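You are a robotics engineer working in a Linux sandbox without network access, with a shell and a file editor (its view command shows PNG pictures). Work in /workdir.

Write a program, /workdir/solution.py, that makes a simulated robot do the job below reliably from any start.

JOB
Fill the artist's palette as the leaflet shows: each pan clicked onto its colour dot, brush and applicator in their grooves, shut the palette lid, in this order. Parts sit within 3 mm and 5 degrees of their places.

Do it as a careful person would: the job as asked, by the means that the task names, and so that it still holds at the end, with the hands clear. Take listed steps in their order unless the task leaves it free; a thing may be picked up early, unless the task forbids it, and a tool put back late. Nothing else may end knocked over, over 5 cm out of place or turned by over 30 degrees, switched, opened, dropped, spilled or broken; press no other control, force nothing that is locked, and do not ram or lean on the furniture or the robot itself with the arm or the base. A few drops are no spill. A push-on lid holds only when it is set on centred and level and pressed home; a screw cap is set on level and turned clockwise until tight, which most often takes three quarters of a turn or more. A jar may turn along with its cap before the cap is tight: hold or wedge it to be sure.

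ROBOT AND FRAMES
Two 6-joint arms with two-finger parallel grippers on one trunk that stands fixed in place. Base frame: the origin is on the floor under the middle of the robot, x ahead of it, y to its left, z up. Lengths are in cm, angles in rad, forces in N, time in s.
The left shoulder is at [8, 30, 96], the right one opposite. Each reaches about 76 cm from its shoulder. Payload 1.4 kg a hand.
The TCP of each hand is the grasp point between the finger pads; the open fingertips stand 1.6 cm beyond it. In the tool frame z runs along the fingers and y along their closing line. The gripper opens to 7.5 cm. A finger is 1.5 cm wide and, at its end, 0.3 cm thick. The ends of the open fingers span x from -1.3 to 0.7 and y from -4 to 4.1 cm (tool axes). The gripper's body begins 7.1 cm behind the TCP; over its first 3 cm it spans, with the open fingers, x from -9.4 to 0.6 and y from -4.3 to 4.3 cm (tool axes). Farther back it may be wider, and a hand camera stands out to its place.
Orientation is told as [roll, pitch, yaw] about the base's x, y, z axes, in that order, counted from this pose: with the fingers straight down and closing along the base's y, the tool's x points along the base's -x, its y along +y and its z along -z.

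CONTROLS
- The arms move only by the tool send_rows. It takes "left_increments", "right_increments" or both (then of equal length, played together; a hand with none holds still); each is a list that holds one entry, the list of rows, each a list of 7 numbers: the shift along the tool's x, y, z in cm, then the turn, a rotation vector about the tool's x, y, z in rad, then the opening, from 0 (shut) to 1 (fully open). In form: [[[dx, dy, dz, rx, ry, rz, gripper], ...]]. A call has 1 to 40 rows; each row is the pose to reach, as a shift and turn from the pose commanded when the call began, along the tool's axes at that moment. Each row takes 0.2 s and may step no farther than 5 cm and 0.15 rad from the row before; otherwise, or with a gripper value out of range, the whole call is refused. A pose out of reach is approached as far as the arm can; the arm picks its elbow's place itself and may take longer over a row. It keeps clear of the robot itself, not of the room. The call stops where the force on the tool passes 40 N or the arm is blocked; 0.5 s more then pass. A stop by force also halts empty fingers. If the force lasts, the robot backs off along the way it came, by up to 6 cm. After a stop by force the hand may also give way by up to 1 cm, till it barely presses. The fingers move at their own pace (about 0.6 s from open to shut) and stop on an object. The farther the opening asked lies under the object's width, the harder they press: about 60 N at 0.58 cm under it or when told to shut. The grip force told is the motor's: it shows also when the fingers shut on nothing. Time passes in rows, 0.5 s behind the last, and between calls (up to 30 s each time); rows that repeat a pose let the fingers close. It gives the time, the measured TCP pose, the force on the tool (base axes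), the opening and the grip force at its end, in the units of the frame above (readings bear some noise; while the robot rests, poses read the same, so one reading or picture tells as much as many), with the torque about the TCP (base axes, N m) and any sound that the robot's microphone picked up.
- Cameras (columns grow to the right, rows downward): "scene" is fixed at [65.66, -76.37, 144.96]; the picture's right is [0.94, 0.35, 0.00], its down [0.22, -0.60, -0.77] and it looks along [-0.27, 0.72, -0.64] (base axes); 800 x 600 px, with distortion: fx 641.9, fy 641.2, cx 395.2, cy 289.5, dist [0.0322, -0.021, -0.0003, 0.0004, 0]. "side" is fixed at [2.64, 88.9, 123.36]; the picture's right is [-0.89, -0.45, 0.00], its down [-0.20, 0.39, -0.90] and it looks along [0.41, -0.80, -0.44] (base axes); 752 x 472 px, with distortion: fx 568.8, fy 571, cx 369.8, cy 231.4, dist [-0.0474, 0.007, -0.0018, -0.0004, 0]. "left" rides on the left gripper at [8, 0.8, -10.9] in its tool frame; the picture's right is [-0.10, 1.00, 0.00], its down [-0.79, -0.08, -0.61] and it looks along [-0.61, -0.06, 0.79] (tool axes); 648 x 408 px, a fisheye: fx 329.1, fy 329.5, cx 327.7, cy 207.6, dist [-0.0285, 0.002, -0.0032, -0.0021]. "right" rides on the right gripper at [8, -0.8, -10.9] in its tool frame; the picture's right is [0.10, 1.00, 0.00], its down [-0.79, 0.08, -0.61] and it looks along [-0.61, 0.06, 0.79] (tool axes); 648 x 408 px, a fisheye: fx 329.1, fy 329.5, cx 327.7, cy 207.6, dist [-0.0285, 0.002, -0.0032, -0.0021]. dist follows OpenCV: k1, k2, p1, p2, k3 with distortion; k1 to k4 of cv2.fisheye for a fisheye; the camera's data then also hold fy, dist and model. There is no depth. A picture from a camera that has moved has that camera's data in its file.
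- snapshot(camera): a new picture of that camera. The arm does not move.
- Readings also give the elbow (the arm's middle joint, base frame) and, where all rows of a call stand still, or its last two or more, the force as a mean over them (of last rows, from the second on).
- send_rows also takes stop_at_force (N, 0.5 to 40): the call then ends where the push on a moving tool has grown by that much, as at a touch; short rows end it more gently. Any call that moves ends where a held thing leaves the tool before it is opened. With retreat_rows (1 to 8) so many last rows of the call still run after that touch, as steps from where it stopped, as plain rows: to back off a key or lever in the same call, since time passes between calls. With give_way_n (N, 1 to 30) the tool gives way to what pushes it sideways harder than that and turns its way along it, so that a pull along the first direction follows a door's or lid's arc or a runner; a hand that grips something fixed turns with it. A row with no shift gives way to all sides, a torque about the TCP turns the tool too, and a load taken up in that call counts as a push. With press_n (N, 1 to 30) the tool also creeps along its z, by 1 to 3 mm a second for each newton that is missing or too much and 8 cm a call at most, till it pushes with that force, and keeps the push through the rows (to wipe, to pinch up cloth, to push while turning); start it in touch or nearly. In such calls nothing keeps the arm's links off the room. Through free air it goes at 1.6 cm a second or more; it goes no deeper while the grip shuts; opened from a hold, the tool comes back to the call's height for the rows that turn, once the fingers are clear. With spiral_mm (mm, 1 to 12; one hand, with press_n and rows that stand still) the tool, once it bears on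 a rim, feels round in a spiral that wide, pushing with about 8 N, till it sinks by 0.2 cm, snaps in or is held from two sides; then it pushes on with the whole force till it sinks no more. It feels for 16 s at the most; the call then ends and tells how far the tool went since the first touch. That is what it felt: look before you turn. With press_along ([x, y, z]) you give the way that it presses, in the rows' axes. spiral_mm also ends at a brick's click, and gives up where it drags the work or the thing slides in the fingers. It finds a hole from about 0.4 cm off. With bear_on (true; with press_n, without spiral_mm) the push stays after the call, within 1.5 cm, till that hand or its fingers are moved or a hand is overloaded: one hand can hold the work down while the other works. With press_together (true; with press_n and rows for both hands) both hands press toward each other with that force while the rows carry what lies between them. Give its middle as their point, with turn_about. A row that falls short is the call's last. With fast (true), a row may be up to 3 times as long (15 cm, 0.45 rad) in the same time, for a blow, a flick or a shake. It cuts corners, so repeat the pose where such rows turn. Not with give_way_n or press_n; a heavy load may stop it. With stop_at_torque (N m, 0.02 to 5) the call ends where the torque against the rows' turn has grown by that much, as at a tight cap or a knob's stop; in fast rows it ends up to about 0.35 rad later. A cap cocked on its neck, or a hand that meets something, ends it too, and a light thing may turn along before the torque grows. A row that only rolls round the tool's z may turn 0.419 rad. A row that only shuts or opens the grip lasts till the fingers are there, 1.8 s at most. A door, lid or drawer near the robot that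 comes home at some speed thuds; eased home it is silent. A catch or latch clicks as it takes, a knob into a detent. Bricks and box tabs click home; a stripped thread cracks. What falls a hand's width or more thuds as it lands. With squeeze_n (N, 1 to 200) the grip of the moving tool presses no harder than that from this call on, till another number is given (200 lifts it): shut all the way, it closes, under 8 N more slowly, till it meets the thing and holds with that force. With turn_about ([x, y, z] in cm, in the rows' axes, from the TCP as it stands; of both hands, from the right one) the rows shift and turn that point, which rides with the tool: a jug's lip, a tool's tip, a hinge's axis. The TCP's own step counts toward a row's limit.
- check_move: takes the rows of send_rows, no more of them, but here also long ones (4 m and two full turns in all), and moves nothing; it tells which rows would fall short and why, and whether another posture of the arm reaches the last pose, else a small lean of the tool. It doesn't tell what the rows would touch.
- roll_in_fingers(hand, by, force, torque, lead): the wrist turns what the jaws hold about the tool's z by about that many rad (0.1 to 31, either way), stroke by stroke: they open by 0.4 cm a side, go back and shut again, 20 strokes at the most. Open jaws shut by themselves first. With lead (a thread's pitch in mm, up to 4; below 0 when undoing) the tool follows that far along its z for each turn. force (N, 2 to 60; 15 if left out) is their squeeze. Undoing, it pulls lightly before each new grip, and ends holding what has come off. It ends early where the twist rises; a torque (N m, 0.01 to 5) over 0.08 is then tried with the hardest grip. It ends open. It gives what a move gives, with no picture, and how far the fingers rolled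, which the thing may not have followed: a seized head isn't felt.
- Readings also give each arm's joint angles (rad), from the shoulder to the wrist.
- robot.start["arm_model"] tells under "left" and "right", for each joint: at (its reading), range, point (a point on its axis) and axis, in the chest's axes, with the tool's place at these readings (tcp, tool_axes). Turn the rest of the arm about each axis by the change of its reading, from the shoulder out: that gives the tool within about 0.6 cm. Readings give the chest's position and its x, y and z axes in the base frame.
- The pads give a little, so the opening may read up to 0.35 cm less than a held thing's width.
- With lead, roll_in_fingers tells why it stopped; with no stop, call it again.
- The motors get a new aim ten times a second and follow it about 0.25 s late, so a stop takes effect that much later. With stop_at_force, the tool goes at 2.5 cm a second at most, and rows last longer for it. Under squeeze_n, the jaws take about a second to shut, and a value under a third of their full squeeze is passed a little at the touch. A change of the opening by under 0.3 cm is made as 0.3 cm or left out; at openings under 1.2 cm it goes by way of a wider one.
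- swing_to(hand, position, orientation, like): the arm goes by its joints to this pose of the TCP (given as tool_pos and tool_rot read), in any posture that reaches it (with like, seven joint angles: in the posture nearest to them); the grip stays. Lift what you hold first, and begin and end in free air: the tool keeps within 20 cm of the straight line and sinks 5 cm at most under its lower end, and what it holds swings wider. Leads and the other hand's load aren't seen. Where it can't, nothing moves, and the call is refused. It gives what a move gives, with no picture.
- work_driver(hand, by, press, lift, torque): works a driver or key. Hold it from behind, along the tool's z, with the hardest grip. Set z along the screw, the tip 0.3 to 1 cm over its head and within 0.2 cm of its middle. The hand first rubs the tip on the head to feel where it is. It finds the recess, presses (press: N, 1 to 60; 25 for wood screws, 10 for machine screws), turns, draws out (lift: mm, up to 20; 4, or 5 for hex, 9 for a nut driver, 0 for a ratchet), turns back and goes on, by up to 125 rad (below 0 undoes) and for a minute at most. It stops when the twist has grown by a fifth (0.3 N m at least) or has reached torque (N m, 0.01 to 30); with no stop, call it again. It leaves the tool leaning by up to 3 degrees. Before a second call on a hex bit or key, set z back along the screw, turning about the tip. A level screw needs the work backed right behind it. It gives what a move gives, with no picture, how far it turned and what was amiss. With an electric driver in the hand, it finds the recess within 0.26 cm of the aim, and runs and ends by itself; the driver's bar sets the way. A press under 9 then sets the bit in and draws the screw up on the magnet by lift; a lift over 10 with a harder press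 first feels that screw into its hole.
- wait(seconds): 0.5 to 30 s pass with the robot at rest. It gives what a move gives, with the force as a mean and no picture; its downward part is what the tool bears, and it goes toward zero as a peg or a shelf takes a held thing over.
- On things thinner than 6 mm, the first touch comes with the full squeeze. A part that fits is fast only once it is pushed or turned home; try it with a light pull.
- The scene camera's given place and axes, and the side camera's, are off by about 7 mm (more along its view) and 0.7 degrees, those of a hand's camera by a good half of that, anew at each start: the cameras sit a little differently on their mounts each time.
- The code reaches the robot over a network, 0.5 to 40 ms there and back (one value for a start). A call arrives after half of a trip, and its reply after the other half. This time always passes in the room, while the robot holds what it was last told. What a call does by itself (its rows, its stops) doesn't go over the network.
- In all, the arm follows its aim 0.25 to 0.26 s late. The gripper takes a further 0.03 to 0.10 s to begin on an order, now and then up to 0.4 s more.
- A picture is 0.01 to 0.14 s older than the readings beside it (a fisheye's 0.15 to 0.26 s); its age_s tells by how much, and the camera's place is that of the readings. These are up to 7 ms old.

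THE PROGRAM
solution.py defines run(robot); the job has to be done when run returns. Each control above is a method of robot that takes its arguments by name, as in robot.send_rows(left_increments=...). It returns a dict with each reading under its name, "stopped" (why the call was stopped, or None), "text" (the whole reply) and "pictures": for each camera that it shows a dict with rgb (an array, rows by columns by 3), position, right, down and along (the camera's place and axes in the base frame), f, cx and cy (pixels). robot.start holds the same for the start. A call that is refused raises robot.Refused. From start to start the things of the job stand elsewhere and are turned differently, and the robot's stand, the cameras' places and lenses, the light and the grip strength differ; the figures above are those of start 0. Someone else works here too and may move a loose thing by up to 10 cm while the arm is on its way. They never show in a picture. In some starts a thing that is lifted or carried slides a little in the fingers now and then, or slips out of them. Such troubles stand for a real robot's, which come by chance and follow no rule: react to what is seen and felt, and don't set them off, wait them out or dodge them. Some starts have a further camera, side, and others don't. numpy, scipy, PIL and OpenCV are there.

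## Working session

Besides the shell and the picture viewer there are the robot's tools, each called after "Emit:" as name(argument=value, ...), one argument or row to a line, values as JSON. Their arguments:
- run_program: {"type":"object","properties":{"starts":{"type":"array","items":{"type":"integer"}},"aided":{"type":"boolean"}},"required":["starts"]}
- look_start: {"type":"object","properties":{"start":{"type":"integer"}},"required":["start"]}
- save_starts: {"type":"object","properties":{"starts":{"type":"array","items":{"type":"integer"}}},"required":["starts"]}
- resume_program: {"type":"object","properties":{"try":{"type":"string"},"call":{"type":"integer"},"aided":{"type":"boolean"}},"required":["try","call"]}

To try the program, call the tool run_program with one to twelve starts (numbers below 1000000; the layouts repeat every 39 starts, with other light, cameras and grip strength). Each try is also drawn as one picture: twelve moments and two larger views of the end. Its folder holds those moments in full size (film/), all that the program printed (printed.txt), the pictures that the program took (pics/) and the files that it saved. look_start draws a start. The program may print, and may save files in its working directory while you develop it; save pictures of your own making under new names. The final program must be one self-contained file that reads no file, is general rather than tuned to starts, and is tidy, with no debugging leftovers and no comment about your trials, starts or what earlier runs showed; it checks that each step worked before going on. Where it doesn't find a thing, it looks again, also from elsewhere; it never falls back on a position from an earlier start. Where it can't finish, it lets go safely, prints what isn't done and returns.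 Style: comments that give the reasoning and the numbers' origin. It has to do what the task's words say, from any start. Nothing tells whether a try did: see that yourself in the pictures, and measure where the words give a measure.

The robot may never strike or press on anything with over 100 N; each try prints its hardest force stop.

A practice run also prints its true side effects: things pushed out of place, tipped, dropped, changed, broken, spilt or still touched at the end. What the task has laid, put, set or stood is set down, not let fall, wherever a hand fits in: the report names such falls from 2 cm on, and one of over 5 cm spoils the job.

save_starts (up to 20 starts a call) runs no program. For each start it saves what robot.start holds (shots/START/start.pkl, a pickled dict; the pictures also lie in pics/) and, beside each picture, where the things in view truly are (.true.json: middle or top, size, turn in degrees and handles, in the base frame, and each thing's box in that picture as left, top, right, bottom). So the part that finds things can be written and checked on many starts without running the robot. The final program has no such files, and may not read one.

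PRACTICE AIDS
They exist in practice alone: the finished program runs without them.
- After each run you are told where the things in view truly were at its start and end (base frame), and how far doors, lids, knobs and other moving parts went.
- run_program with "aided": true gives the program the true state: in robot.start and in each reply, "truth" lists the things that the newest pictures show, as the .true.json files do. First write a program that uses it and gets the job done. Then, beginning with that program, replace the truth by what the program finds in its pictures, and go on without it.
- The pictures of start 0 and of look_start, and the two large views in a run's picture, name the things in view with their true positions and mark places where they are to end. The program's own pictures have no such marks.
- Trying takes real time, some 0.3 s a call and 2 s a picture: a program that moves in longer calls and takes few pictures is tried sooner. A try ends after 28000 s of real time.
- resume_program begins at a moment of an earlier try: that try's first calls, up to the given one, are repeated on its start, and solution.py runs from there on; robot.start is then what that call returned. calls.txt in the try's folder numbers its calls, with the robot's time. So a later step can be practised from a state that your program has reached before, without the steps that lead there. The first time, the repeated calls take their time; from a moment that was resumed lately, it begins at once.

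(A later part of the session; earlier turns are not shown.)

```bash
cd /workdir; cat w/src/e_plan.py
```

```text
# -------------------------------------------------------------------- planning

TRAVEL_Z = 2.5      # fingertips over the palette; what slips out from there falls under 3.5 cm
GRIP_DEPTH = 0.5    # of the fingertips under a part's top, so that it enters its well while still held
BEAM = (-30, -44, 0), (16, 44, 87)      # corners, in the base frame, of what carries the arms
CAGE = 5.5          # the opening with which the fingers straddle the lid's edge
RAKE_GAP = 0.8      # between the finger and the part as it comes down behind it
TILTS = np.radians(np.arange(-27, 52, 3))       # of a grip; beyond these the camera would meet the table
GRIP_REACH = 69.0   # from an arm's base, at the last of these tilts


def hand_spheres(opening):
    """Middles (tool axes) and radii of spheres that cover the hand, with a margin."""
    spheres = []
    for z in (1.6, 0.9, 0.0, -1.2, -2.9, -4.0, -5.0):
        slant, thick = (np.interp(-z, -FINGER[:, 0], FINGER[:, i]) for i in (1, 2))
        radius = min(0.6, 0.08 + 0.2 * (1.6 - z))
        edge = TIP_CORNER if z == 1.6 else 0.65
        for x, y in ((slant, 0.3), ((slant + edge) / 2, thick / 2), (edge, thick)):
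            spheres += [(x, side * (opening / 2 + y), z, radius) for side in (-1, 1)]
    spheres += [(x, y, -7.7, 1.8) for x in (-8.4, -5.8, -3.0, -0.4) for y in (-3.7, -1.2, 1.2, 3.7)]    # rail
    spheres += [(-4.4, 0, z, 3.7) for z in (-11.5, -14.0, -16.6)]                                      # motors
    spheres += [(1.5, 0, -12.0, 2.4), (5.0, 0, -12.0, 2.4), (8.8, -0.8, -12.0, 2.3), (8.8, 0.8, -12.0, 2.3)]
    return np.array(spheres)[:, :3], np.array(spheres)[:, 3]


def box(low, high, origin=0.0, axes=np.eye(3)):
    """A box between two corners, which are given in these axes from this origin."""
    low, high = np.array(low, float), np.array(high, float)
    return origin + axes @ (low + high) / 2, axes, (high - low) / 2


def box_distance(points, middle, axes, half):
    d = np.abs((points - middle) @ axes) - half
    return np.linalg.norm(np.maximum(d, 0), axis=-1) + np.minimum(d.max(-1), 0)


def guard_room(side, q):
    """Room to the beam as the robot reckons it, which stops any row that leaves none.

    It goes by the readings, takes the fingers as open, and the rail's ends as 1.2 cm wider.
    """
    tcp, axes = forward(q)
    near = tcp[:, 0] < 26
    middles, radii = hand_spheres(FULL_OPENING)
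    points = BASES[side] + tcp[near, None] + middles @ axes[near].transpose(0, 2, 1)
    room = np.full(len(q), np.inf)
    room[near] = (box_distance(points, *box(*BEAM)) - radii - 1.2 * (middles[:, 0] < -8)).min(-1) - 0.2
    return room


def lid_box(angle):
    return box((-LID_LENGTH, -LID_WIDTH / 2, 0), (0, LID_WIDTH / 2, LID_THICKNESS), HINGE, rot(1, angle))


def leaflet_box(foot, edge):
    """The leaflet, from the x of its foot and the y of its right edge; it may stand turned by 3 degrees."""
    return box((-0.3, 0, 0), (12, 44, 31), np.array([foot, edge, TABLE_Z]), rot(2, 0.04) @ rot(1, LEAFLET_LEAN))


def arm_boxes(arm, pose):
    """Boxes round a hand at a pose and round its three links, with 2 cm to spare."""
    q, axes = arm.model.joints(pose) + arm.model.x[:6], pose_axes(pose)
    boxes = [box((-11.5, -6.5, -22), (12.5, 6.5, 0), pose[:3], axes)]
    joint = pose[:3] + axes @ (WRIST - TIP)
    for pitch, length in zip(link_pitches(q)[::-1], (WRIST_LINK, FOREARM, UPPER_ARM)):
        axes = rot(2, q[0]) @ rot(1, pitch)
        boxes.append(box((-6, -6, -length), (6, 6, 0), joint, axes))
        joint = joint - length * axes[:, 2]
    return boxes


def hidden_by(obstacle, eye, points):
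    middle, axes, half = obstacle
    start, rays = (eye - middle) @ axes, (points - eye) @ axes + 1e-9
    ends = np.stack([(-half - start) / rays, (half - start) / rays])
    return ends.min(0).max(-1) < np.minimum(ends.max(0).min(-1), 1)


class Room:
    """What the arms must keep clear of, and ways round it."""

    def __init__(self, origin, parts, arms):
        self.parts, self.arms = parts, arms
        self.lid = LID_OPEN
        self.helper, self.stroke = None, None           # the arm that bears the lid, and its poses on the way down
        self.stretching = False                         # whether an arm may reach with its elbow all but straight
        self.leaflet = leaflet_box(12, -10)             # room for it to spare, until it is located
        self.whim = 0.0                                 # after setbacks, chance has a say in which grip is best
        self.beam = box(*BEAM, -origin)
        self.boxes = [self.beam, box((FIXTURE[0], FIXTURE[2], -9), (FIXTURE[1], FIXTURE[3], 0)),
                      box((-40, TABLE[3], -9), (50, 90, 12))]               # things on the next table
        self.boxes += [box((-5, -5, -10), (6, 5, 7), base - origin) for base in BASES.values()]

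    def with_lid(self, angle, helper=None, stroke=None):
        """The same room as it would be with the lid at this angle."""
        room = copy(self)
        room.lid, room.helper, room.stroke = angle, helper, stroke
        return room

    def stretched(self):
        room = copy(self)
        room.stretching = True
        return room

    def opened(self):
        return self if self.lid > LID_WIDE else self.with_lid(LID_OPEN)

    def free_arms(self):
        return [arm for arm in self.arms if arm is not self.helper]

    def hides(self, eye, points):
        return hidden_by(self.leaflet, eye, points) | hidden_by(self.beam, eye, points)

    def clearance(self, arm, poses, opening, skip=None):
        """How far the arm stays from everything at each pose; -9 where it can't take the pose."""
        q = arm.model.joints(poses)
        reached = np.all((q > JOINT_LOW + 0.02) & (q < JOINT_HIGH - 0.04), -1)
        reached &= self.stretching | (q[..., 2] > ELBOW_BENT)
        result = np.full(reached.shape, -9.0)
        if not reached.any():
            return result
        guarded = guard_room(arm.side, q[reached])
        q, poses = q[reached] + arm.model.x[:6], poses[reached]
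        middles, radii = hand_spheres(opening)
        middles = np.concatenate([middles, arm.load, [WRIST]]) - TIP
        points = poses[:, None, :3] + middles @ pose_axes(poses).transpose(0, 2, 1)
        # The wrist link and the forearm's front half, back from the wrist.
        _, forearm, link = (np.stack([np.sin(p) * np.cos(q[:, 0]), np.sin(p) * np.sin(q[:, 0]), np.cos(p)], -1)
                            for p in link_pitches(q))
        links = [points[:, -1] - a * link - b * forearm for a, b in ((3.7, 0), (7.4, 0), (7.4, 4), (7.4, 8), (7.4, 12))]
        points = np.concatenate([points[:, :-1], np.stack(links, 1)], 1)
        radii = np.r_[radii, np.zeros(len(arm.load)), [4.0] * len(links)]
        distance = points[..., 2] - TABLE_Z
        other_arm = [] if self.helper in (None, arm) else arm_boxes(self.helper, self.stroke[-1])
        for obstacle in self.boxes + other_arm + [self.leaflet, lid_box(self.lid)]:
            distance = np.minimum(distance, box_distance(points, *obstacle))
        low = points[..., 2] - radii < 3
        for part in self.parts:
            if part.place is not None and part is not skip:
                beside = distance_to(part.kind.body, part.place, points[low])
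                over = points[low][:, 2] - part.place[2] - part.kind.height
                gap = np.hypot(np.maximum(beside, 0), np.maximum(over, 0)) + np.minimum(np.maximum(beside, over), 0)
                distance[low] = np.minimum(distance[low], gap)
        result[reached] = np.minimum((distance - radii).min(-1), guarded)
        return result

    def facing(self, arm, poses):
        """The same poses, with their angles counted so that the wrist turns the short way."""
        offset = poses[..., :2] - arm.model.stand()[0][:2]
        heading = np.arctan2(offset[..., 1], offset[..., 0])
        poses = np.array(poses)
        poses[..., 3] = heading + wrap(poses[..., 3] - heading)
        poses[..., 5] = poses[..., 3] - heading - wrap(poses[..., 3] - poses[..., 5] - heading)
        return poses

    def way(self, arm, goal, margin=0.9):
        """Rows of poses from the arm's pose to a goal: straight, else by two random trees that meet."""
        ends = np.array([arm.pose, goal])

        def room(poses):
            # A new calibration or a stop may leave the arm's own pose just outside its limits.
            return np.maximum(self.clearance(arm, poses, arm.opening), np.where(span(ends[0], poses) < 3, -0.5, -9))

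        end_room = np.maximum(room(ends), -0.5) - 0.15

        def free(a, b):
            poses = line(a, b, 1.2)
            needed = np.minimum(margin, np.min(end_room + 0.1 * span(poses[:, None], ends), 1))
            return np.all(room(poses) >= needed)

        path = list(ends) if free(*ends) else self.grow_trees(arm, ends, free)
        rows = []
        while len(path) > 1:
            ahead = next(i for i in range(len(path) - 1, 0, -1) if i == 1 or free(path[0], path[i]))
            # The arm trails its command by a row and more, so it goes slowly where it is tight
            # and pauses at corners.
            poses = line(path[0], path[ahead], 0.5)
            progress = np.cumsum(0.5 / np.clip(1.2 + room(poses), 1.2, 3.0))
            rows += [*poses[np.flatnonzero(np.diff(np.ceil(progress)))], poses[-1], poses[-1]]
            path = path[ahead:]
        return rows

    def grow_trees(self, arm, ends, free):
        trees = [[[end]] for end in ends]               # each node is the path from the root to it
        low, high = ends.min(0), ends.max(0)
        for count in range(3000):
            # Stay close at first, and low with a load.
            wider = np.array([1, 1, 0.05 if len(arm.load) else 0.6, 0.06, 0.02, 0]) * min(25, 5 + count / 20)
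            wider[2] += max(0, count - 600) / 100
            target = RANDOM.uniform(low - wider * [1, 1, 0, 1, 1, 1], high + wider)
            for index in (count % 2, 1 - count % 2):
                node = min(trees[index], key=lambda path: span(path[-1], target))
                if index == count % 2:
                    target = line(node[-1], target, 12)[0]
                if not free(node[-1], target):
                    break
                trees[index].append(node + [target])
            else:
                return trees[0][-1] + trees[1][-1][-2::-1]
        raise Setback(f"the {arm.side} arm has no free way")

    def grips(self, arm, part, place, skew=0.0, short=0.0):
        """Poses that hold a part at a place, and their costs, by tilt and by turn against the part."""
        kind = part.kind
        count = 24 if kind.body.round else 4 if kind.pan else 2
        turns = np.arange(count) * 2 * np.pi / count + skew
        poses = self.facing(arm, grip_pose(kind, place, turns, TILTS[:, None], short))
        costs = np.full(poses.shape[:2], np.inf)
        at_home = place is part.home
        # Askew, the pads would jam on a blusher's short sides instead of turning it.
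        for width in {kind.body.width} if skew or short else set(grip_width(kind, turns)):
            these = grip_width(kind, turns) == width
            # In its well a part is let go with the fingertips just over the plate.
            lifts = np.array([0.15 * at_home, 1.2, max(1.2, TRAVEL_Z - place[2] - kind.height + GRIP_DEPTH)])[:, None, None]
            opening = width + 0.9 if at_home else open_for(width, skew)
            room = self.clearance(arm, raised(poses[:, these], lifts), opening, part)
            costs[:, these] = np.where(room.min(0) > 0, 0.6 / (0.5 + room[1:].min(0).clip(0, 1)), np.inf)
        costs[self.hides(arm.model.eyes(poses) + 2.2 * UP, place[:3] + [-1.5, 0, 1])] = np.inf
        # Outward tilt lowers the camera, whose flatter view then tells less about where things are,
        # and with the elbow under 0.95 rad the hand settles ever less evenly. Both matter most at the wells.
        q = arm.model.joints(poses)
        strain = (poses[..., 4] / np.where(poses[..., 4] > 0, 0.25, 0.45)) ** 2 + ((0.95 - q[..., 2]).clip(0) / 0.18) ** 2
        costs += strain * (1 if at_home else 0.15) + 0.15 * q[..., 5] ** 2 + self.whim * RANDOM.random(costs.shape)
        if kind.body.round:
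            best = np.arange(len(TILTS))[:, None], costs.argmin(1)[:, None]
            return poses[best], costs[best]
        return poses, costs

    def picks(self, part, place):
        """Each free arm's grips on a part, and whether they are rough ones; None if there are none.

        A long part far out is gripped roughly by its near end. If its sides face the
        wrong way it is gripped askew, and turns as the pads close.
        """
        skews = (0, 0.3, -0.3, 0.55, -0.55)[:3 if part.kind.pan else 5]
        shorts = (0, 1.3, 1.8)[:2 + self.stretching]
        for skew, short in [(0, 0)] if part.kind.body.round else product(skews, shorts):
            grips = {arm: self.grips(arm, part, place, skew, short) for arm in self.free_arms()}
            if any(np.isfinite(costs).any() for _, costs in grips.values()):
                return grips, bool(skew or short)

    def spots(self, part):
        """Free places on the table to set a part down, those near the palette first."""
        points = grid(np.add(TABLE, [5, -20, 5, -5]), TABLE_Z, 5.0).reshape(-1, 3)
        free = ~within(FIXTURE, points, part.kind.body.length / 2 + 2.5)
        for other in self.parts:
            if other.place is not None and other is not part:
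                free &= distance_to(other.kind.body, other.place, points) > part.kind.body.length / 2 + 3
        points = sorted(points[free], key=lambda p: np.linalg.norm(p - [-10, -10, 0]))[:30]
        yaws = [0] if part.kind.body.round else np.arange(8) * np.pi / 4
        return [np.r_[point, yaw] for point in points for yaw in yaws]

    def next_leg(self, part):
        """The best next move toward a part's well: arm, pick pose, the pose that sets it down, and if that is home.

        A part is set down with the tilt and turn that it was taken with. Where that
        does not suit its well, it goes to a spot from which it can be taken anew.
        """
        def best(starts, ends):
            options = []
            for arm, (picks, pick_costs) in starts.items():
                drops, costs = ends[arm]
                index = np.unravel_index(np.argmin(pick_costs + costs), costs.shape)
                options.append(((pick_costs + costs)[index], arm, picks[index], drops[index], ends is homes))
            return min(options, key=lambda option: option[0])

        here, rough = self.picks(part, part.place) or (None, False)
        if here is None:
            return None
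        opened = self.opened()
        homes = {arm: opened.grips(arm, part, part.home) for arm in self.arms}
        cost, *leg = best(here, homes)
        # If it may sit crooked in the fingers, or the lid is in the way, it goes to the table first.
        if rough or within(FIXTURE, part.place) or self is not opened:
            cost = np.inf
        # A second leg is worth it only if it makes the work at the well clearly easier.
        detour = 1.5
        least = detour + 1 + sum(min(costs.min() for _, costs in grips.values()) for grips in (here, homes))
        for spot in self.spots(part):
            if cost <= least + 1:
                break
            retakes = {arm: opened.grips(arm, part, spot) for arm in self.arms}
            drops = retakes if self is opened else {arm: self.grips(arm, part, spot) for arm in here}
            first, *first_leg = best(here, drops)
            total = first + detour + best(retakes, homes)[0]
            if total < cost:
                cost, leg = total, first_leg
        return leg if np.isfinite(cost) else None

    def slides_free(self, part, places):
        """At which places a part would lie clear of the nest, the leaflet and the other parts."""
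        points = places[..., None, :3] + put(part.kind.body.outline(0.8)[0], part.place * [0, 0, 0, 1])
        room = np.minimum(box_distance(points, *self.leaflet), box_distance(points, *self.boxes[1]))
        for other in self.parts:
            if other.place is not None and other is not part:
                room = np.minimum(room, distance_to(other.kind.body, other.place, points))
        room = room.min(-1)
        return room >= np.minimum(0.5, room[..., :1] - 0.05)

    def rake(self, part, margin, partway):
        """Arm and poses that push a part, with the shut fingers, to where it can be gripped.

        They may come at any slant, which reaches farther and lower than a grip does.
        With partway, a push that only brings it nearer to the arm or to the palette's side will do.
        """
        starts, ways = raking_poses(part, RANDOM.uniform([-2.1, 0, -2.4], [2.1, 1.25, 2.4], (90000, 3)))
        lengths = np.arange(7.0)[:, None]
        pushes = {}                     # the best for each arm, direction and length
        for arm in self.free_arms():
            fit = np.flatnonzero(self.clearance(arm, starts, 0) > 0)[:600]
            poses = starts[fit, None] + lengths * np.pad(ways[fit], ((0, 0), (0, 3)))[:, None]
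            shifts = np.maximum(lengths - RAKE_GAP, 0) * ways[fit, None]
            low, high = (self.clearance(arm, raised(poses, z), 0, part) for z in (0, 1.2))
            room = np.minimum.accumulate(np.where((low > 0) & self.slides_free(part, part.place[:3] + shifts),
                                                  high, -9), 1)
            worth = room.clip(0, 1) - poses[..., 4]
            for i, length in sorted(np.argwhere(room[:, 3:] > margin) + [0, 3], key=lambda at: worth[tuple(at)]):
                direction = round(np.arctan2(ways[fit[i], 1], ways[fit[i], 0]) / 0.3)
                pushes[arm, direction, length] = arm, self.facing(arm, poses[i, :length + 1]), shifts[i, length]
        for arm, poses, shift in sorted(pushes.values(), key=lambda push: len(push[1])):
            # It must be within reach also if it stays 1 cm behind.
            if all(self.picks(part, part.place + np.r_[shift - behind * unit(shift), 0]) for behind in (1, 0)):
                return arm, poses

        def gain(push):
            arm, _, shift = push
            side = np.array([4, FIXTURE[3] + 5] if arm.side == "left" else [4, FIXTURE[2] - 5])
            ends = part.place[:2] + np.outer([0, 1], shift[:2])
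            too_far = np.maximum(np.linalg.norm(ends - arm.model.stand()[0][:2], axis=1), GRIP_REACH)
            return (np.linalg.norm(ends - side, axis=1) + 3 * too_far) @ [1, -1]

        push = max(pushes.values(), key=gain, default=None)
        return push[:2] if partway and push and gain(push) > 1.2 else None

    def lid_stroke(self, arms, goal):
        """Arm, angle reached and poses that take the lid as far as can be toward an angle.

        The open fingers straddle its edge, so they lead it either way and bear it
        where it would fall. The hand keeps its direction all through a stroke.
        """
        angles = np.linspace(self.lid, goal, 2 + int(abs(goal - self.lid) / 0.06))
        count = 40000
        radius, y, yaw, tilt, roll = RANDOM.uniform([9, -60, -2.2, 0.2, -np.pi], [25, 40, 2.2, 1.7, np.pi],
                                                         (count, 5)).T
        # Spots that fall outside the lid are drawn in to lie just inside its edge.
        inset = RANDOM.uniform(1.2, 2.5, count)
        radius, y = np.minimum(radius, LID_LENGTH - inset), np.clip(y, PLATE[2] + inset, PLATE[3] - inset)
        radial, outward = -rot(1, angles)[..., 0], rot(1, angles)[..., 2]
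        poses = np.zeros((count, len(angles), 6)) + np.stack([0 * y, y, 0 * y, yaw, tilt, roll], -1)[:, None]
        poses[..., :3] += HINGE * [1, 0, 1] + radius[:, None, None] * radial + LID_THICKNESS / 2 * outward
        half = CAGE / 2 * pose_axes(poses[:, 0])[..., 1]
        inside = np.minimum(LID_LENGTH - radius[:, None] - np.abs(half @ radial.T),
                            (np.minimum(y - PLATE[2], PLATE[3] - y) - np.abs(half[:, 1]))[:, None])
        straddles = (inside > 0.8) & (np.abs(half @ outward.T) > LID_THICKNESS / 2 + 0.8)
        strokes = []
        for arm in arms:
            alive, least = np.arange(count), np.full(count, 1.0)
            for i, angle in enumerate(angles):
                alive = alive[straddles[alive, i]]
                room = self.with_lid(angle)
                least[alive] = np.minimum(least[alive], room.clearance(arm, poses[alive, i], CAGE))
                alive = alive[least[alive] > 0.3]
                drawn_back = room.clearance(arm, backed_off(poses[alive, i], 5), CAGE)
                if i == 0:
                    alive = alive[drawn_back > 0.8]
                elif (drawn_back > 0.5).any():
                    ends = alive[drawn_back > 0.5]
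                    # Far from the hinge it takes least force; the arm's own side leaves room for the other.
                    best = ends[np.argmax(least[ends] + 0.03 * (radius + y * np.sign(BASES[arm.side][1]))[ends])]
                    strokes.append((i + 3 * least[best], arm, angles[i], self.facing(arm, poses[best, :i + 1])))
        return max(strokes, key=lambda stroke: stroke[0] + 2 * (stroke[2] == goal))[1:] if strokes else None


def backed_off(poses, distance):
    """Poses drawn back along the fingers."""
    return poses - distance * np.concatenate([pose_axes(poses)[..., 2], 0 * poses[..., 3:]], -1)


def raking_poses(part, angles):
    """Poses, for these hand angles, with a flat of the shut fingers behind a part; and the ways they push.

    The flats are the two sides and the straight edge, each between two of the fingers' four long edges.
    """
    edges = finger_pieces(0)[[[0], [0], [4], [4]], [[1, 5], [2, 6], [2, 6], [1, 5]]] - TIP
    flats = np.arange(len(angles)) % 3
    poses = np.pad(angles, ((0, 0), (3, 0)))
    axes = pose_axes(poses)
    normals = np.einsum("nij,nj->ni", axes, np.array([[0, 1, 0], [0, -1, 0], [1, 0, 0]])[flats])
    ways = unit(normals * [1, 1, 0])
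    # The lowest corner passes 3 mm over the table; the flat meets the part just under its top.
    poses[:, 2] = TABLE_Z + 0.3 - (axes[:, 2] @ edges[:, 0].T).min(1)
    tips, backs = np.einsum("nij,nekj->knei", axes, edges[np.array([[0, 1], [2, 3], [3, 0]])[flats]])
    rise = TABLE_Z + part.kind.height - 0.2 - poses[:, 2, None, None] - tips[..., 2:]
    touch = np.mean(tips + np.clip(rise / (backs - tips)[..., 2:], 0, 1) * (backs - tips), 1)
    behind = np.max(-ways @ (put(part.kind.body.outline()[0], part.place) - part.place[:3]).T, 1) + RAKE_GAP
    poses[:, :2] = (part.place[:3] - behind[:, None] * ways - touch)[:, :2]
    # A flat that faces up would get under the part, and one within 30 degrees of the table would ride over it.
    upright = (normals[:, 2] < 0.3) & (normals[:, 2] > -0.87)
    return poses[upright], ways[upright]


def open_for(width, skew):
    """The opening with which the fingers come down round a part: 8 mm of room a side."""
    return width + 1.6 + 2.7 * abs(skew)


def grip_width(kind, turn):
    return np.where(np.abs(np.sin(turn)) > 0.7, kind.body.length, kind.body.width)


def grip_pose(kind, place, turn, tilt, short):
    """The pose that holds a part short of its centre of weight, with the lowest corner at GRIP_DEPTH."""
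    yaw, tilt = np.broadcast_arrays(place[3] + turn, tilt)
    centre = put(np.array([-1.0 if kind is BRUSH else 0, 0, 0]), place)
    # Tilted, the fingertip's edge bears only near its lower corner.
    ahead = np.clip(tilt, -0.3, 0.3) * np.cos(tilt) - short
    z = centre[2] + kind.height - GRIP_DEPTH + TIP_CORNER * np.abs(np.sin(tilt))
    return np.stack([centre[0] + ahead * np.cos(yaw), centre[1] + ahead * np.sin(yaw), z, yaw, tilt, 0 * z], -1)
```

```bash
cd /workdir; sed -n 1,330p w/src/f_job.py
```

```text
# --------------------------------------------------------------------- the job

# The palette may stand anywhere on the table before the robot; this is the middle of the search.
SEARCH_MIDDLE, SEARCH_REACH = np.array([45.0, 15.0, 75.4]), 22
CALIBRATION_VIEWS = 10
BAND_CONTRAST = 8   # grey levels; a stick's band shows 20 to 40, the bare groove next to none
RIM_Z = -0.15       # a held part's underside that gets lower than this has entered its well
HOVER = 0.3         # of a held part's underside over the palette while it is lined up


class Job:
    def __init__(self, robot):
        self.robot = robot
        self.parts = [Part(*entry) for entry in LEAFLET]
        self.arms = [Arm(robot, side) for side in BASES]
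        self.room = None
        self.working = None             # the arm that is out of its parking place
        self.fixed_cameras = {}         # name: place, axes and colour cast
        self.lost_at = None             # where the hand was at the last setback
        self.troubled = False           # whether a setback has yet to be cleared up
        self.shut = False

    # ---- getting ready

    def prepare(self):
        self.use(None)
        for arm in self.arms:
            tcp, axes = arm.command
            with suppress(Setback):     # up over everything, or as far as it goes
                arm.send(inverse(np.r_[tcp[:2], 7.0], axes)[None])
            arm.swing(*self.parking(arm))
        origin = self.find_palette()
        dev(f"origin {origin}")  #dev
        self.room = Room(origin, self.parts, self.arms)
        for arm in self.arms:
            arm.model = Calibration(arm.side, origin)
            arm.pose = self.parking_pose(arm)
        views = [view for arm in self.arms for view in self.calibrate(arm)]
        origin = np.mean([BASES[arm.side] - arm.model.stand()[0] for arm in self.arms], 0)
        self.room = Room(origin, self.parts, self.arms)
        self.adopt_fixed_cameras(origin)
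        leaflet = locate_leaflet(views, self.parts)
        if leaflet:
            self.room.leaflet = leaflet_box(*leaflet)
        self.search(self.parts, views + self.fixed_views())

    @staticmethod
    def parking(arm):
        """High up and turned outward, clear of the other arm and of the scene camera's view."""
        heading = rot(2, 0.85 if arm.side == "left" else -0.85)
        return heading @ [24.0, 0, 4.0], heading @ FINGERS_DOWN

    def parking_pose(self, arm):
        tcp, axes = self.parking(arm)
        return np.r_[arm.model.stand()[0] + tcp + axes @ TIP, np.arctan2(tcp[1], tcp[0]), 0, 0]

    def use(self, arm):
        """Park the arm that was at work, if it is not this one."""
        if self.working not in (None, arm):
            self.working.move(self.room.way(self.working, self.parking_pose(self.working)))
        self.working = arm

    def find_palette(self):
        """The palette's origin in the base frame, to a centimetre or two."""
        def pictures():
            fixed = [name for name in ("scene", "side") if name in self.robot.start["pictures"]]
            for name in fixed:
                yield self.robot.start["pictures"][name]
                yield self.robot.snapshot(camera=name)["pictures"][name]
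            for arm, inward in zip(self.arms, (-1, 1)):
                for heading in (0.3, 0.8):
                    arm.swing(rot(2, inward * heading) @ [20, 0, 6.0], rot(2, inward * heading) @ FINGERS_DOWN)
                    picture = self.robot.snapshot(camera=arm.side)["pictures"][arm.side]
                    arm.swing(*self.parking(arm))
                    yield picture

        for picture in pictures():
            view, score = search_palette(as_told(picture, SEARCH_MIDDLE), self.parts, SEARCH_REACH, [0], [0])
            dev(f"palette score {score:.2f}")  #dev
            if score > 0.55:
                return picture["position"] - view.position
        raise Setback("no camera shows the palette")

    def adopt_fixed_cameras(self, origin):
        """Place the fixed cameras that show the palette by it, which takes out most of their error."""
        for name in ("scene", "side"):
            if name in self.robot.start["pictures"]:
                picture = self.robot.snapshot(camera=name)["pictures"][name]
                view, score = search_palette(as_told(picture, origin), self.parts, 4, [0], [0])
                if score > 0.5:
                    self.fixed_cameras[name] = view.position, view.axes, colour_cast(view)

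    def fixed_views(self):
        return [View(balanced(self.robot.snapshot(camera=name)["pictures"][name], cast), position, axes)
                for name, (position, axes, cast) in self.fixed_cameras.items()]

    def lookouts(self, arm, targets, margin, lean=0.0):
        """Random free poses, and how sharply each would show targets that face up, or lean toward the robot."""
        radius, heading, z, turn, tilt = RANDOM.uniform(
            [18, -1.5, 4, -1.6, lean - 0.35], [60, 1.5, 20, 1.6, lean + 0.7], (4000, 5)).T
        base = arm.model.stand()[0]
        poses = np.stack([base[0] + radius * np.cos(heading), base[1] + radius * np.sin(heading), z,
                          heading + turn, tilt, 0 * z], -1)
        poses = poses[within(TABLE, poses, 3)]
        poses = poses[self.room.clearance(arm, poses, FULL_OPENING) > margin]
        blank = arm.view(self.robot.start["pictures"][arm.side], arm.q, FULL_OPENING)
        views = (View(blank.picture, *arm.model.camera(q), blank.hidden) for q in arm.model.joints(poses))
        return poses, np.array([self.sharpness(view, targets, rot(1, -lean) @ UP) for view in views])

    def sharpness(self, view, points, normal=UP):
        """Pixels per cm with which a view shows points; the lid's frame and pane halve their worth."""
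        shown = view.shows(view.project(points)) & (unit(view.position - points) @ normal > 0.4)
        shown &= ~self.room.hides(view.position, points)
        return shown * sharpness(view, points, normal) / (1 + hidden_by(lid_box(self.room.lid), view.position, points))

    def look_from(self, arm, pose, margin=0.9):
        """The view from a pose; None if no way leads there."""
        self.use(arm)
        arm.opening = FULL_OPENING
        try:
            way = self.room.way(arm, raised(pose, 1.2), margin)
        except Setback:
            return None
        arm.settle(pose, way)
        return arm.look()

    def fix_camera(self, view):
        """The view as the palette alone places it, and the covariance; by a wide search if need be, else None."""
        _, step, covariance, share = fit_palette(view, self.parts, np.array([0.5, 0.03]), (8, 5, 3, 2, 2))
        if share < 0.65:
            view, _ = search_palette(view, self.parts, 5, (-1.5, 0, 1.5), np.radians([-6, -3, 0, 3, 6]))
            view = fit_palette(view, self.parts, np.array([1, 0.06]), (10, 8, 5, 3, 2))[0]
            _, step, covariance, share = fit_palette(view, self.parts, np.array([1, 0.06]), (3, 2, 2))
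        return (view.moved(step), covariance) if share >= 0.65 else None

    def corrected(self, view):
        """A calibrated view, corrected by the palette's edges if they show.

        It is mostly within a millimetre or two, but twice that where a gear's play has changed sides.
        """
        fits = [fit_palette(view, self.parts, np.array(spread), reaches)
                for spread, reaches in (((0.15, 0.003), (4, 3, 2, 2)), ((0.3, 0.006), (10, 6, 4, 3, 2, 2)))]
        fixed, _, _, share = fits[int(fits[1][3] > fits[0][3] + 0.05)]
        dev(f"  palette share {fits[0][3]:.2f} {fits[1][3]:.2f}", 1 + (share > 0.55))  #dev
        return fixed if share > 0.45 else view

    def calibrate(self, arm):
        """Look at the palette in very different postures. Gives the views, for the search for parts."""
        wells = np.array([part.home[:3] for part in self.parts])
        poses, sharp = self.lookouts(arm, wells, 2.5)
        worth = np.minimum(sharp, 9).mean(1)
        poses = poses[worth > 0.6 * np.sort(worth)[-20]]
        postures = arm.model.joints(poses) * [2, 1.5, 1.5, 1, 1, 0.6]
        novelty = np.full(len(poses), 9.0)
        taken = []
        for _ in range(3 * CALIBRATION_VIEWS):
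            # The first moves may be off by 4 cm, so they keep that far from everything.
            margin = max(1.5, 5.0 - 1.2 * len(arm.model.fixes))
            room = self.room.clearance(arm, poses, FULL_OPENING)
            best = np.argmax(np.where(room > margin, novelty, 0) + 0.01 * room - 0.3 * np.abs(poses[:, 4]) * (not taken))
            novelty = np.minimum(novelty, np.linalg.norm(postures - postures[best], axis=1))
            view = self.look_from(arm, poses[best], margin)
            if view is None:
                continue
            taken.append((view.picture, arm.q, arm.gap))
            fix = self.fix_camera(view)
            if fix:
                dev(f"  cal {arm.side} {poses[best]} off {fix[0].position - view.position} {np.degrees(turn_vector(fix[0].axes @ view.axes.T))}")  #dev
                arm.model.add(arm.q, *fix)
            if len(arm.model.fixes) == CALIBRATION_VIEWS:
                break
        else:
            raise Setback(f"the {arm.side} camera does not show the palette clearly")
        tips = locate_fingertips([View(picture, *arm.model.mount()) for picture, _, _ in taken], FULL_OPENING)
        if tips is None:
            raise Setback(f"the {arm.side} camera does not show the fingertips")
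        arm.model.tips = taken[0][0], tips
        arm.model.fit()
        dev_model(arm)  #dev
        arm.cast = np.median([colour_cast(arm.view(*shot)) for shot in taken], 0)
        return [arm.view(*shot) for shot in taken]

    # ---- finding parts

    def sightings(self, view, area=TABLE, strays=()):
        """The loose parts that a view shows on the table, and the strays among them on the palette."""
        found = find_parts(view, [part for part in self.parts if not part.done], area)
        if strays:
            found += find_parts(view, strays, FIXTURE, on_palette=True)
        for sighting in found:
            # The fixed cameras are placed to 7 mm only, so a hand's camera has the better word.
            sighting.quality *= 1 if view.picture["model"] == "fisheye" else 0.45
        return [s for s in found if not self.room.hides(view.position, s.place[:3] + UP)
                and all(distance_to(p.kind.body, p.home, s.place) > -0.6 for p in self.parts
                        if p.done and p.kind is s.kind and mismatch(s.tone, p, s.shade) < 3.5)]

    def note(self, sightings, last_places, wanted):
        """Update the parts' places. One that isn't wanted is moved only on the word of a good sighting."""
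        named = name_sightings(sightings, last_places)
        for part, sighting in named.items():
            if part in wanted or sighting.quality > 5:
                part.place = sighting.place
        return named

    def search(self, wanted, views, near=None):
        """Find these parts: in the given views, then from wherever most of the unseen table shows."""
        cells = grid(np.add(TABLE, [2, -9, 2, -2]), TABLE_Z + 1, 3.0).reshape(-1, 3)
        unseen = np.ones(len(cells))
        if near is not None:
            apart = np.linalg.norm((cells - near[:3])[:, :2], axis=1)
            unseen = 0.02 + np.exp(-0.5 * (apart / 8) ** 2) + 5 * (apart < 3)
        last_places = {part: part.place for part in self.parts if not part.done}
        strays = wanted if near is not None and within(FIXTURE, near, 12) else ()
        found, options = [], None

        def chance(sharp):
            return np.clip((sharp - 2.5) / 5, 0, 0.7)

        for looks in range(16):
            for view in views:
                found += self.sightings(view, strays=strays)
                unseen *= 1 - chance(self.sharpness(view, cells)) * (view.picture["model"] == "fisheye")
            named = self.note(found, last_places, wanted)
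            missing = [part for part in wanted if part not in named or named[part].quality < 3.5 - 0.5 * looks]
            dev(f"search: missing {[(p.name, p in named) for p in missing]} unseen {unseen.sum():.0f}")  #dev
            if not missing:
                break
            if looks == 0:
                for part in missing:
                    if part in named:       # glimpsed: a closer look is due
                        unseen += 10 * (np.linalg.norm(cells - part.place[:3], axis=1) < 3)
                options = {arm: self.lookouts(arm, cells, 1.5) for arm in self.room.free_arms()}
            gains = {arm: chance(sharp) @ unseen * (1.2 if arm is self.working else 1)
                     for arm, (_, sharp) in options.items()}
            arm = max(gains, key=lambda a: gains[a].max())
            poses, sharp = options[arm]
            views = list(filter(None, [self.look_from(arm, poses[gains[arm].argmax()])]))
            sharp[gains[arm].argmax()] = 0
            if looks % 5 == 1:
                views += self.fixed_views()
        for part in wanted:
            if part not in named:
                part.place = None
        dev_parts(self)  #dev

    def spot(self, arm, part):
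        """Look for a part under the hand, and farther if it is gone. Gives how far off it lay."""
        view, before = arm.look(), part.place
        x, y = before[:2]
        last_places = {other: other.place for other in self.parts if not other.done}
        # Whatever has been put beside it is noted too, so that the fingers keep clear of it.
        found = self.sightings(view, (x - 9, x + 9, y - 9, y + 9))
        found += filter(None, [confirm(view, part, before, expected=True)])
        if part not in self.note(found, last_places, [part]):
            dev(f"  spot: {part.name} not there {part.vouched}")  #dev
            if part.vouched:
                return 0.0
            self.search([part], [view], before)
            part.vouched = part.place is not None and np.linalg.norm((part.place - before)[:2]) < 0.6
            return np.inf
        period = 2 * np.pi if part.kind is BRUSH else np.pi
        part.place[3] = before[3] + (0 if part.kind.body.round else wrap(part.place[3] - before[3], period))
        dev(f"  spot moved {part.place - before} {dev_truth(part, part.place)}", 1 + (np.linalg.norm(part.place - before) < 0.5))  #dev
        return np.linalg.norm((part.place - before) * [1, 1, 0, part.kind.lever])

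    # ---- moving parts

    def attempt(self, what, step):
        """Clear up after the last setback, then take a step. Gives whether it went well."""
        try:
            self.recover()
            step()
            return True
        except (Setback, self.robot.Refused, ValueError) as setback:    # the last from a choice among none
            print(f"{what}: {setback}")
            dev(f"SETBACK {what}: {setback} {traceback.format_exc() if isinstance(setback, ValueError) else ''}")  #dev
            self.troubled = True
            return False

    def fill_palette(self):
        """All pans, then the brush, then the applicator. A pan that fails gets a second turn after the others."""
        pans, sticks = self.parts[:-2], self.parts[-2:]
        for pan in pans * 2:
            self.fill(pan)
        for _ in range(3):
            for stick in sticks:
                if all(part.done for part in self.parts[:self.parts.index(stick)]):
                    self.fill(stick)
            if not all(part.done for part in self.parts):
                break
            if self.attempt("last look", lambda: self.inspect(sticks)):
                return
        raise Setback("the palette is not full")

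    def fill(self, part):
        """Bring one part into its well, starting over from where it lies after each setback."""
        setbacks = 0
        for steps in range(30):
            if part.done or setbacks == 6:
                break
            self.room.whim = 0.7 * (setbacks + steps // 8)
            setbacks += not self.attempt(part.name, lambda: self.advance(part))

    def inspect(self, sticks):
        """No snap holds the sticks, so see that they still lie in their grooves."""
        arm = self.working
        poses, sharp = self.lookouts(arm, np.array([stick.home[:3] for stick in sticks]), 2)
        view = self.look_from(arm, poses[sharp.min(1).argmax()]) or arm.look()
        view = self.corrected(view)
        for stick in sticks:
            place, contrast = slide_stick(view, stick, stick.home, 2.0)
            dev(f"inspect {stick.name} {place - stick.home} {contrast:.1f}")  #dev
            if contrast < BAND_CONTRAST or np.linalg.norm(place - stick.home) > 0.6:
                stick.done, stick.place, self.lost_at = False, None, stick.home
                raise Setback(f"the {stick.name} does not show in its groove")

    def advance(self, part):
        """Do the next thing that brings a part nearer to its well."""
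        if part.place is None:
            self.search([part], [], self.lost_at)
        if part.place is None:
            raise Setback("it is nowhere to be seen")
        for room, push in self.approaches():
            plan = room.rake(part, *push) if push else room.next_leg(part)
            if plan and (room.lid, room.helper) != (self.room.lid, self.room.helper):
                return self.arrange_lid(room)
            if plan:
                self.room.stretching = room.stretching
                return self.rake(part, *plan) if push else self.carry(part, *plan)
        self.search([part], [], part.place)     # a poor view may have misplaced it
```

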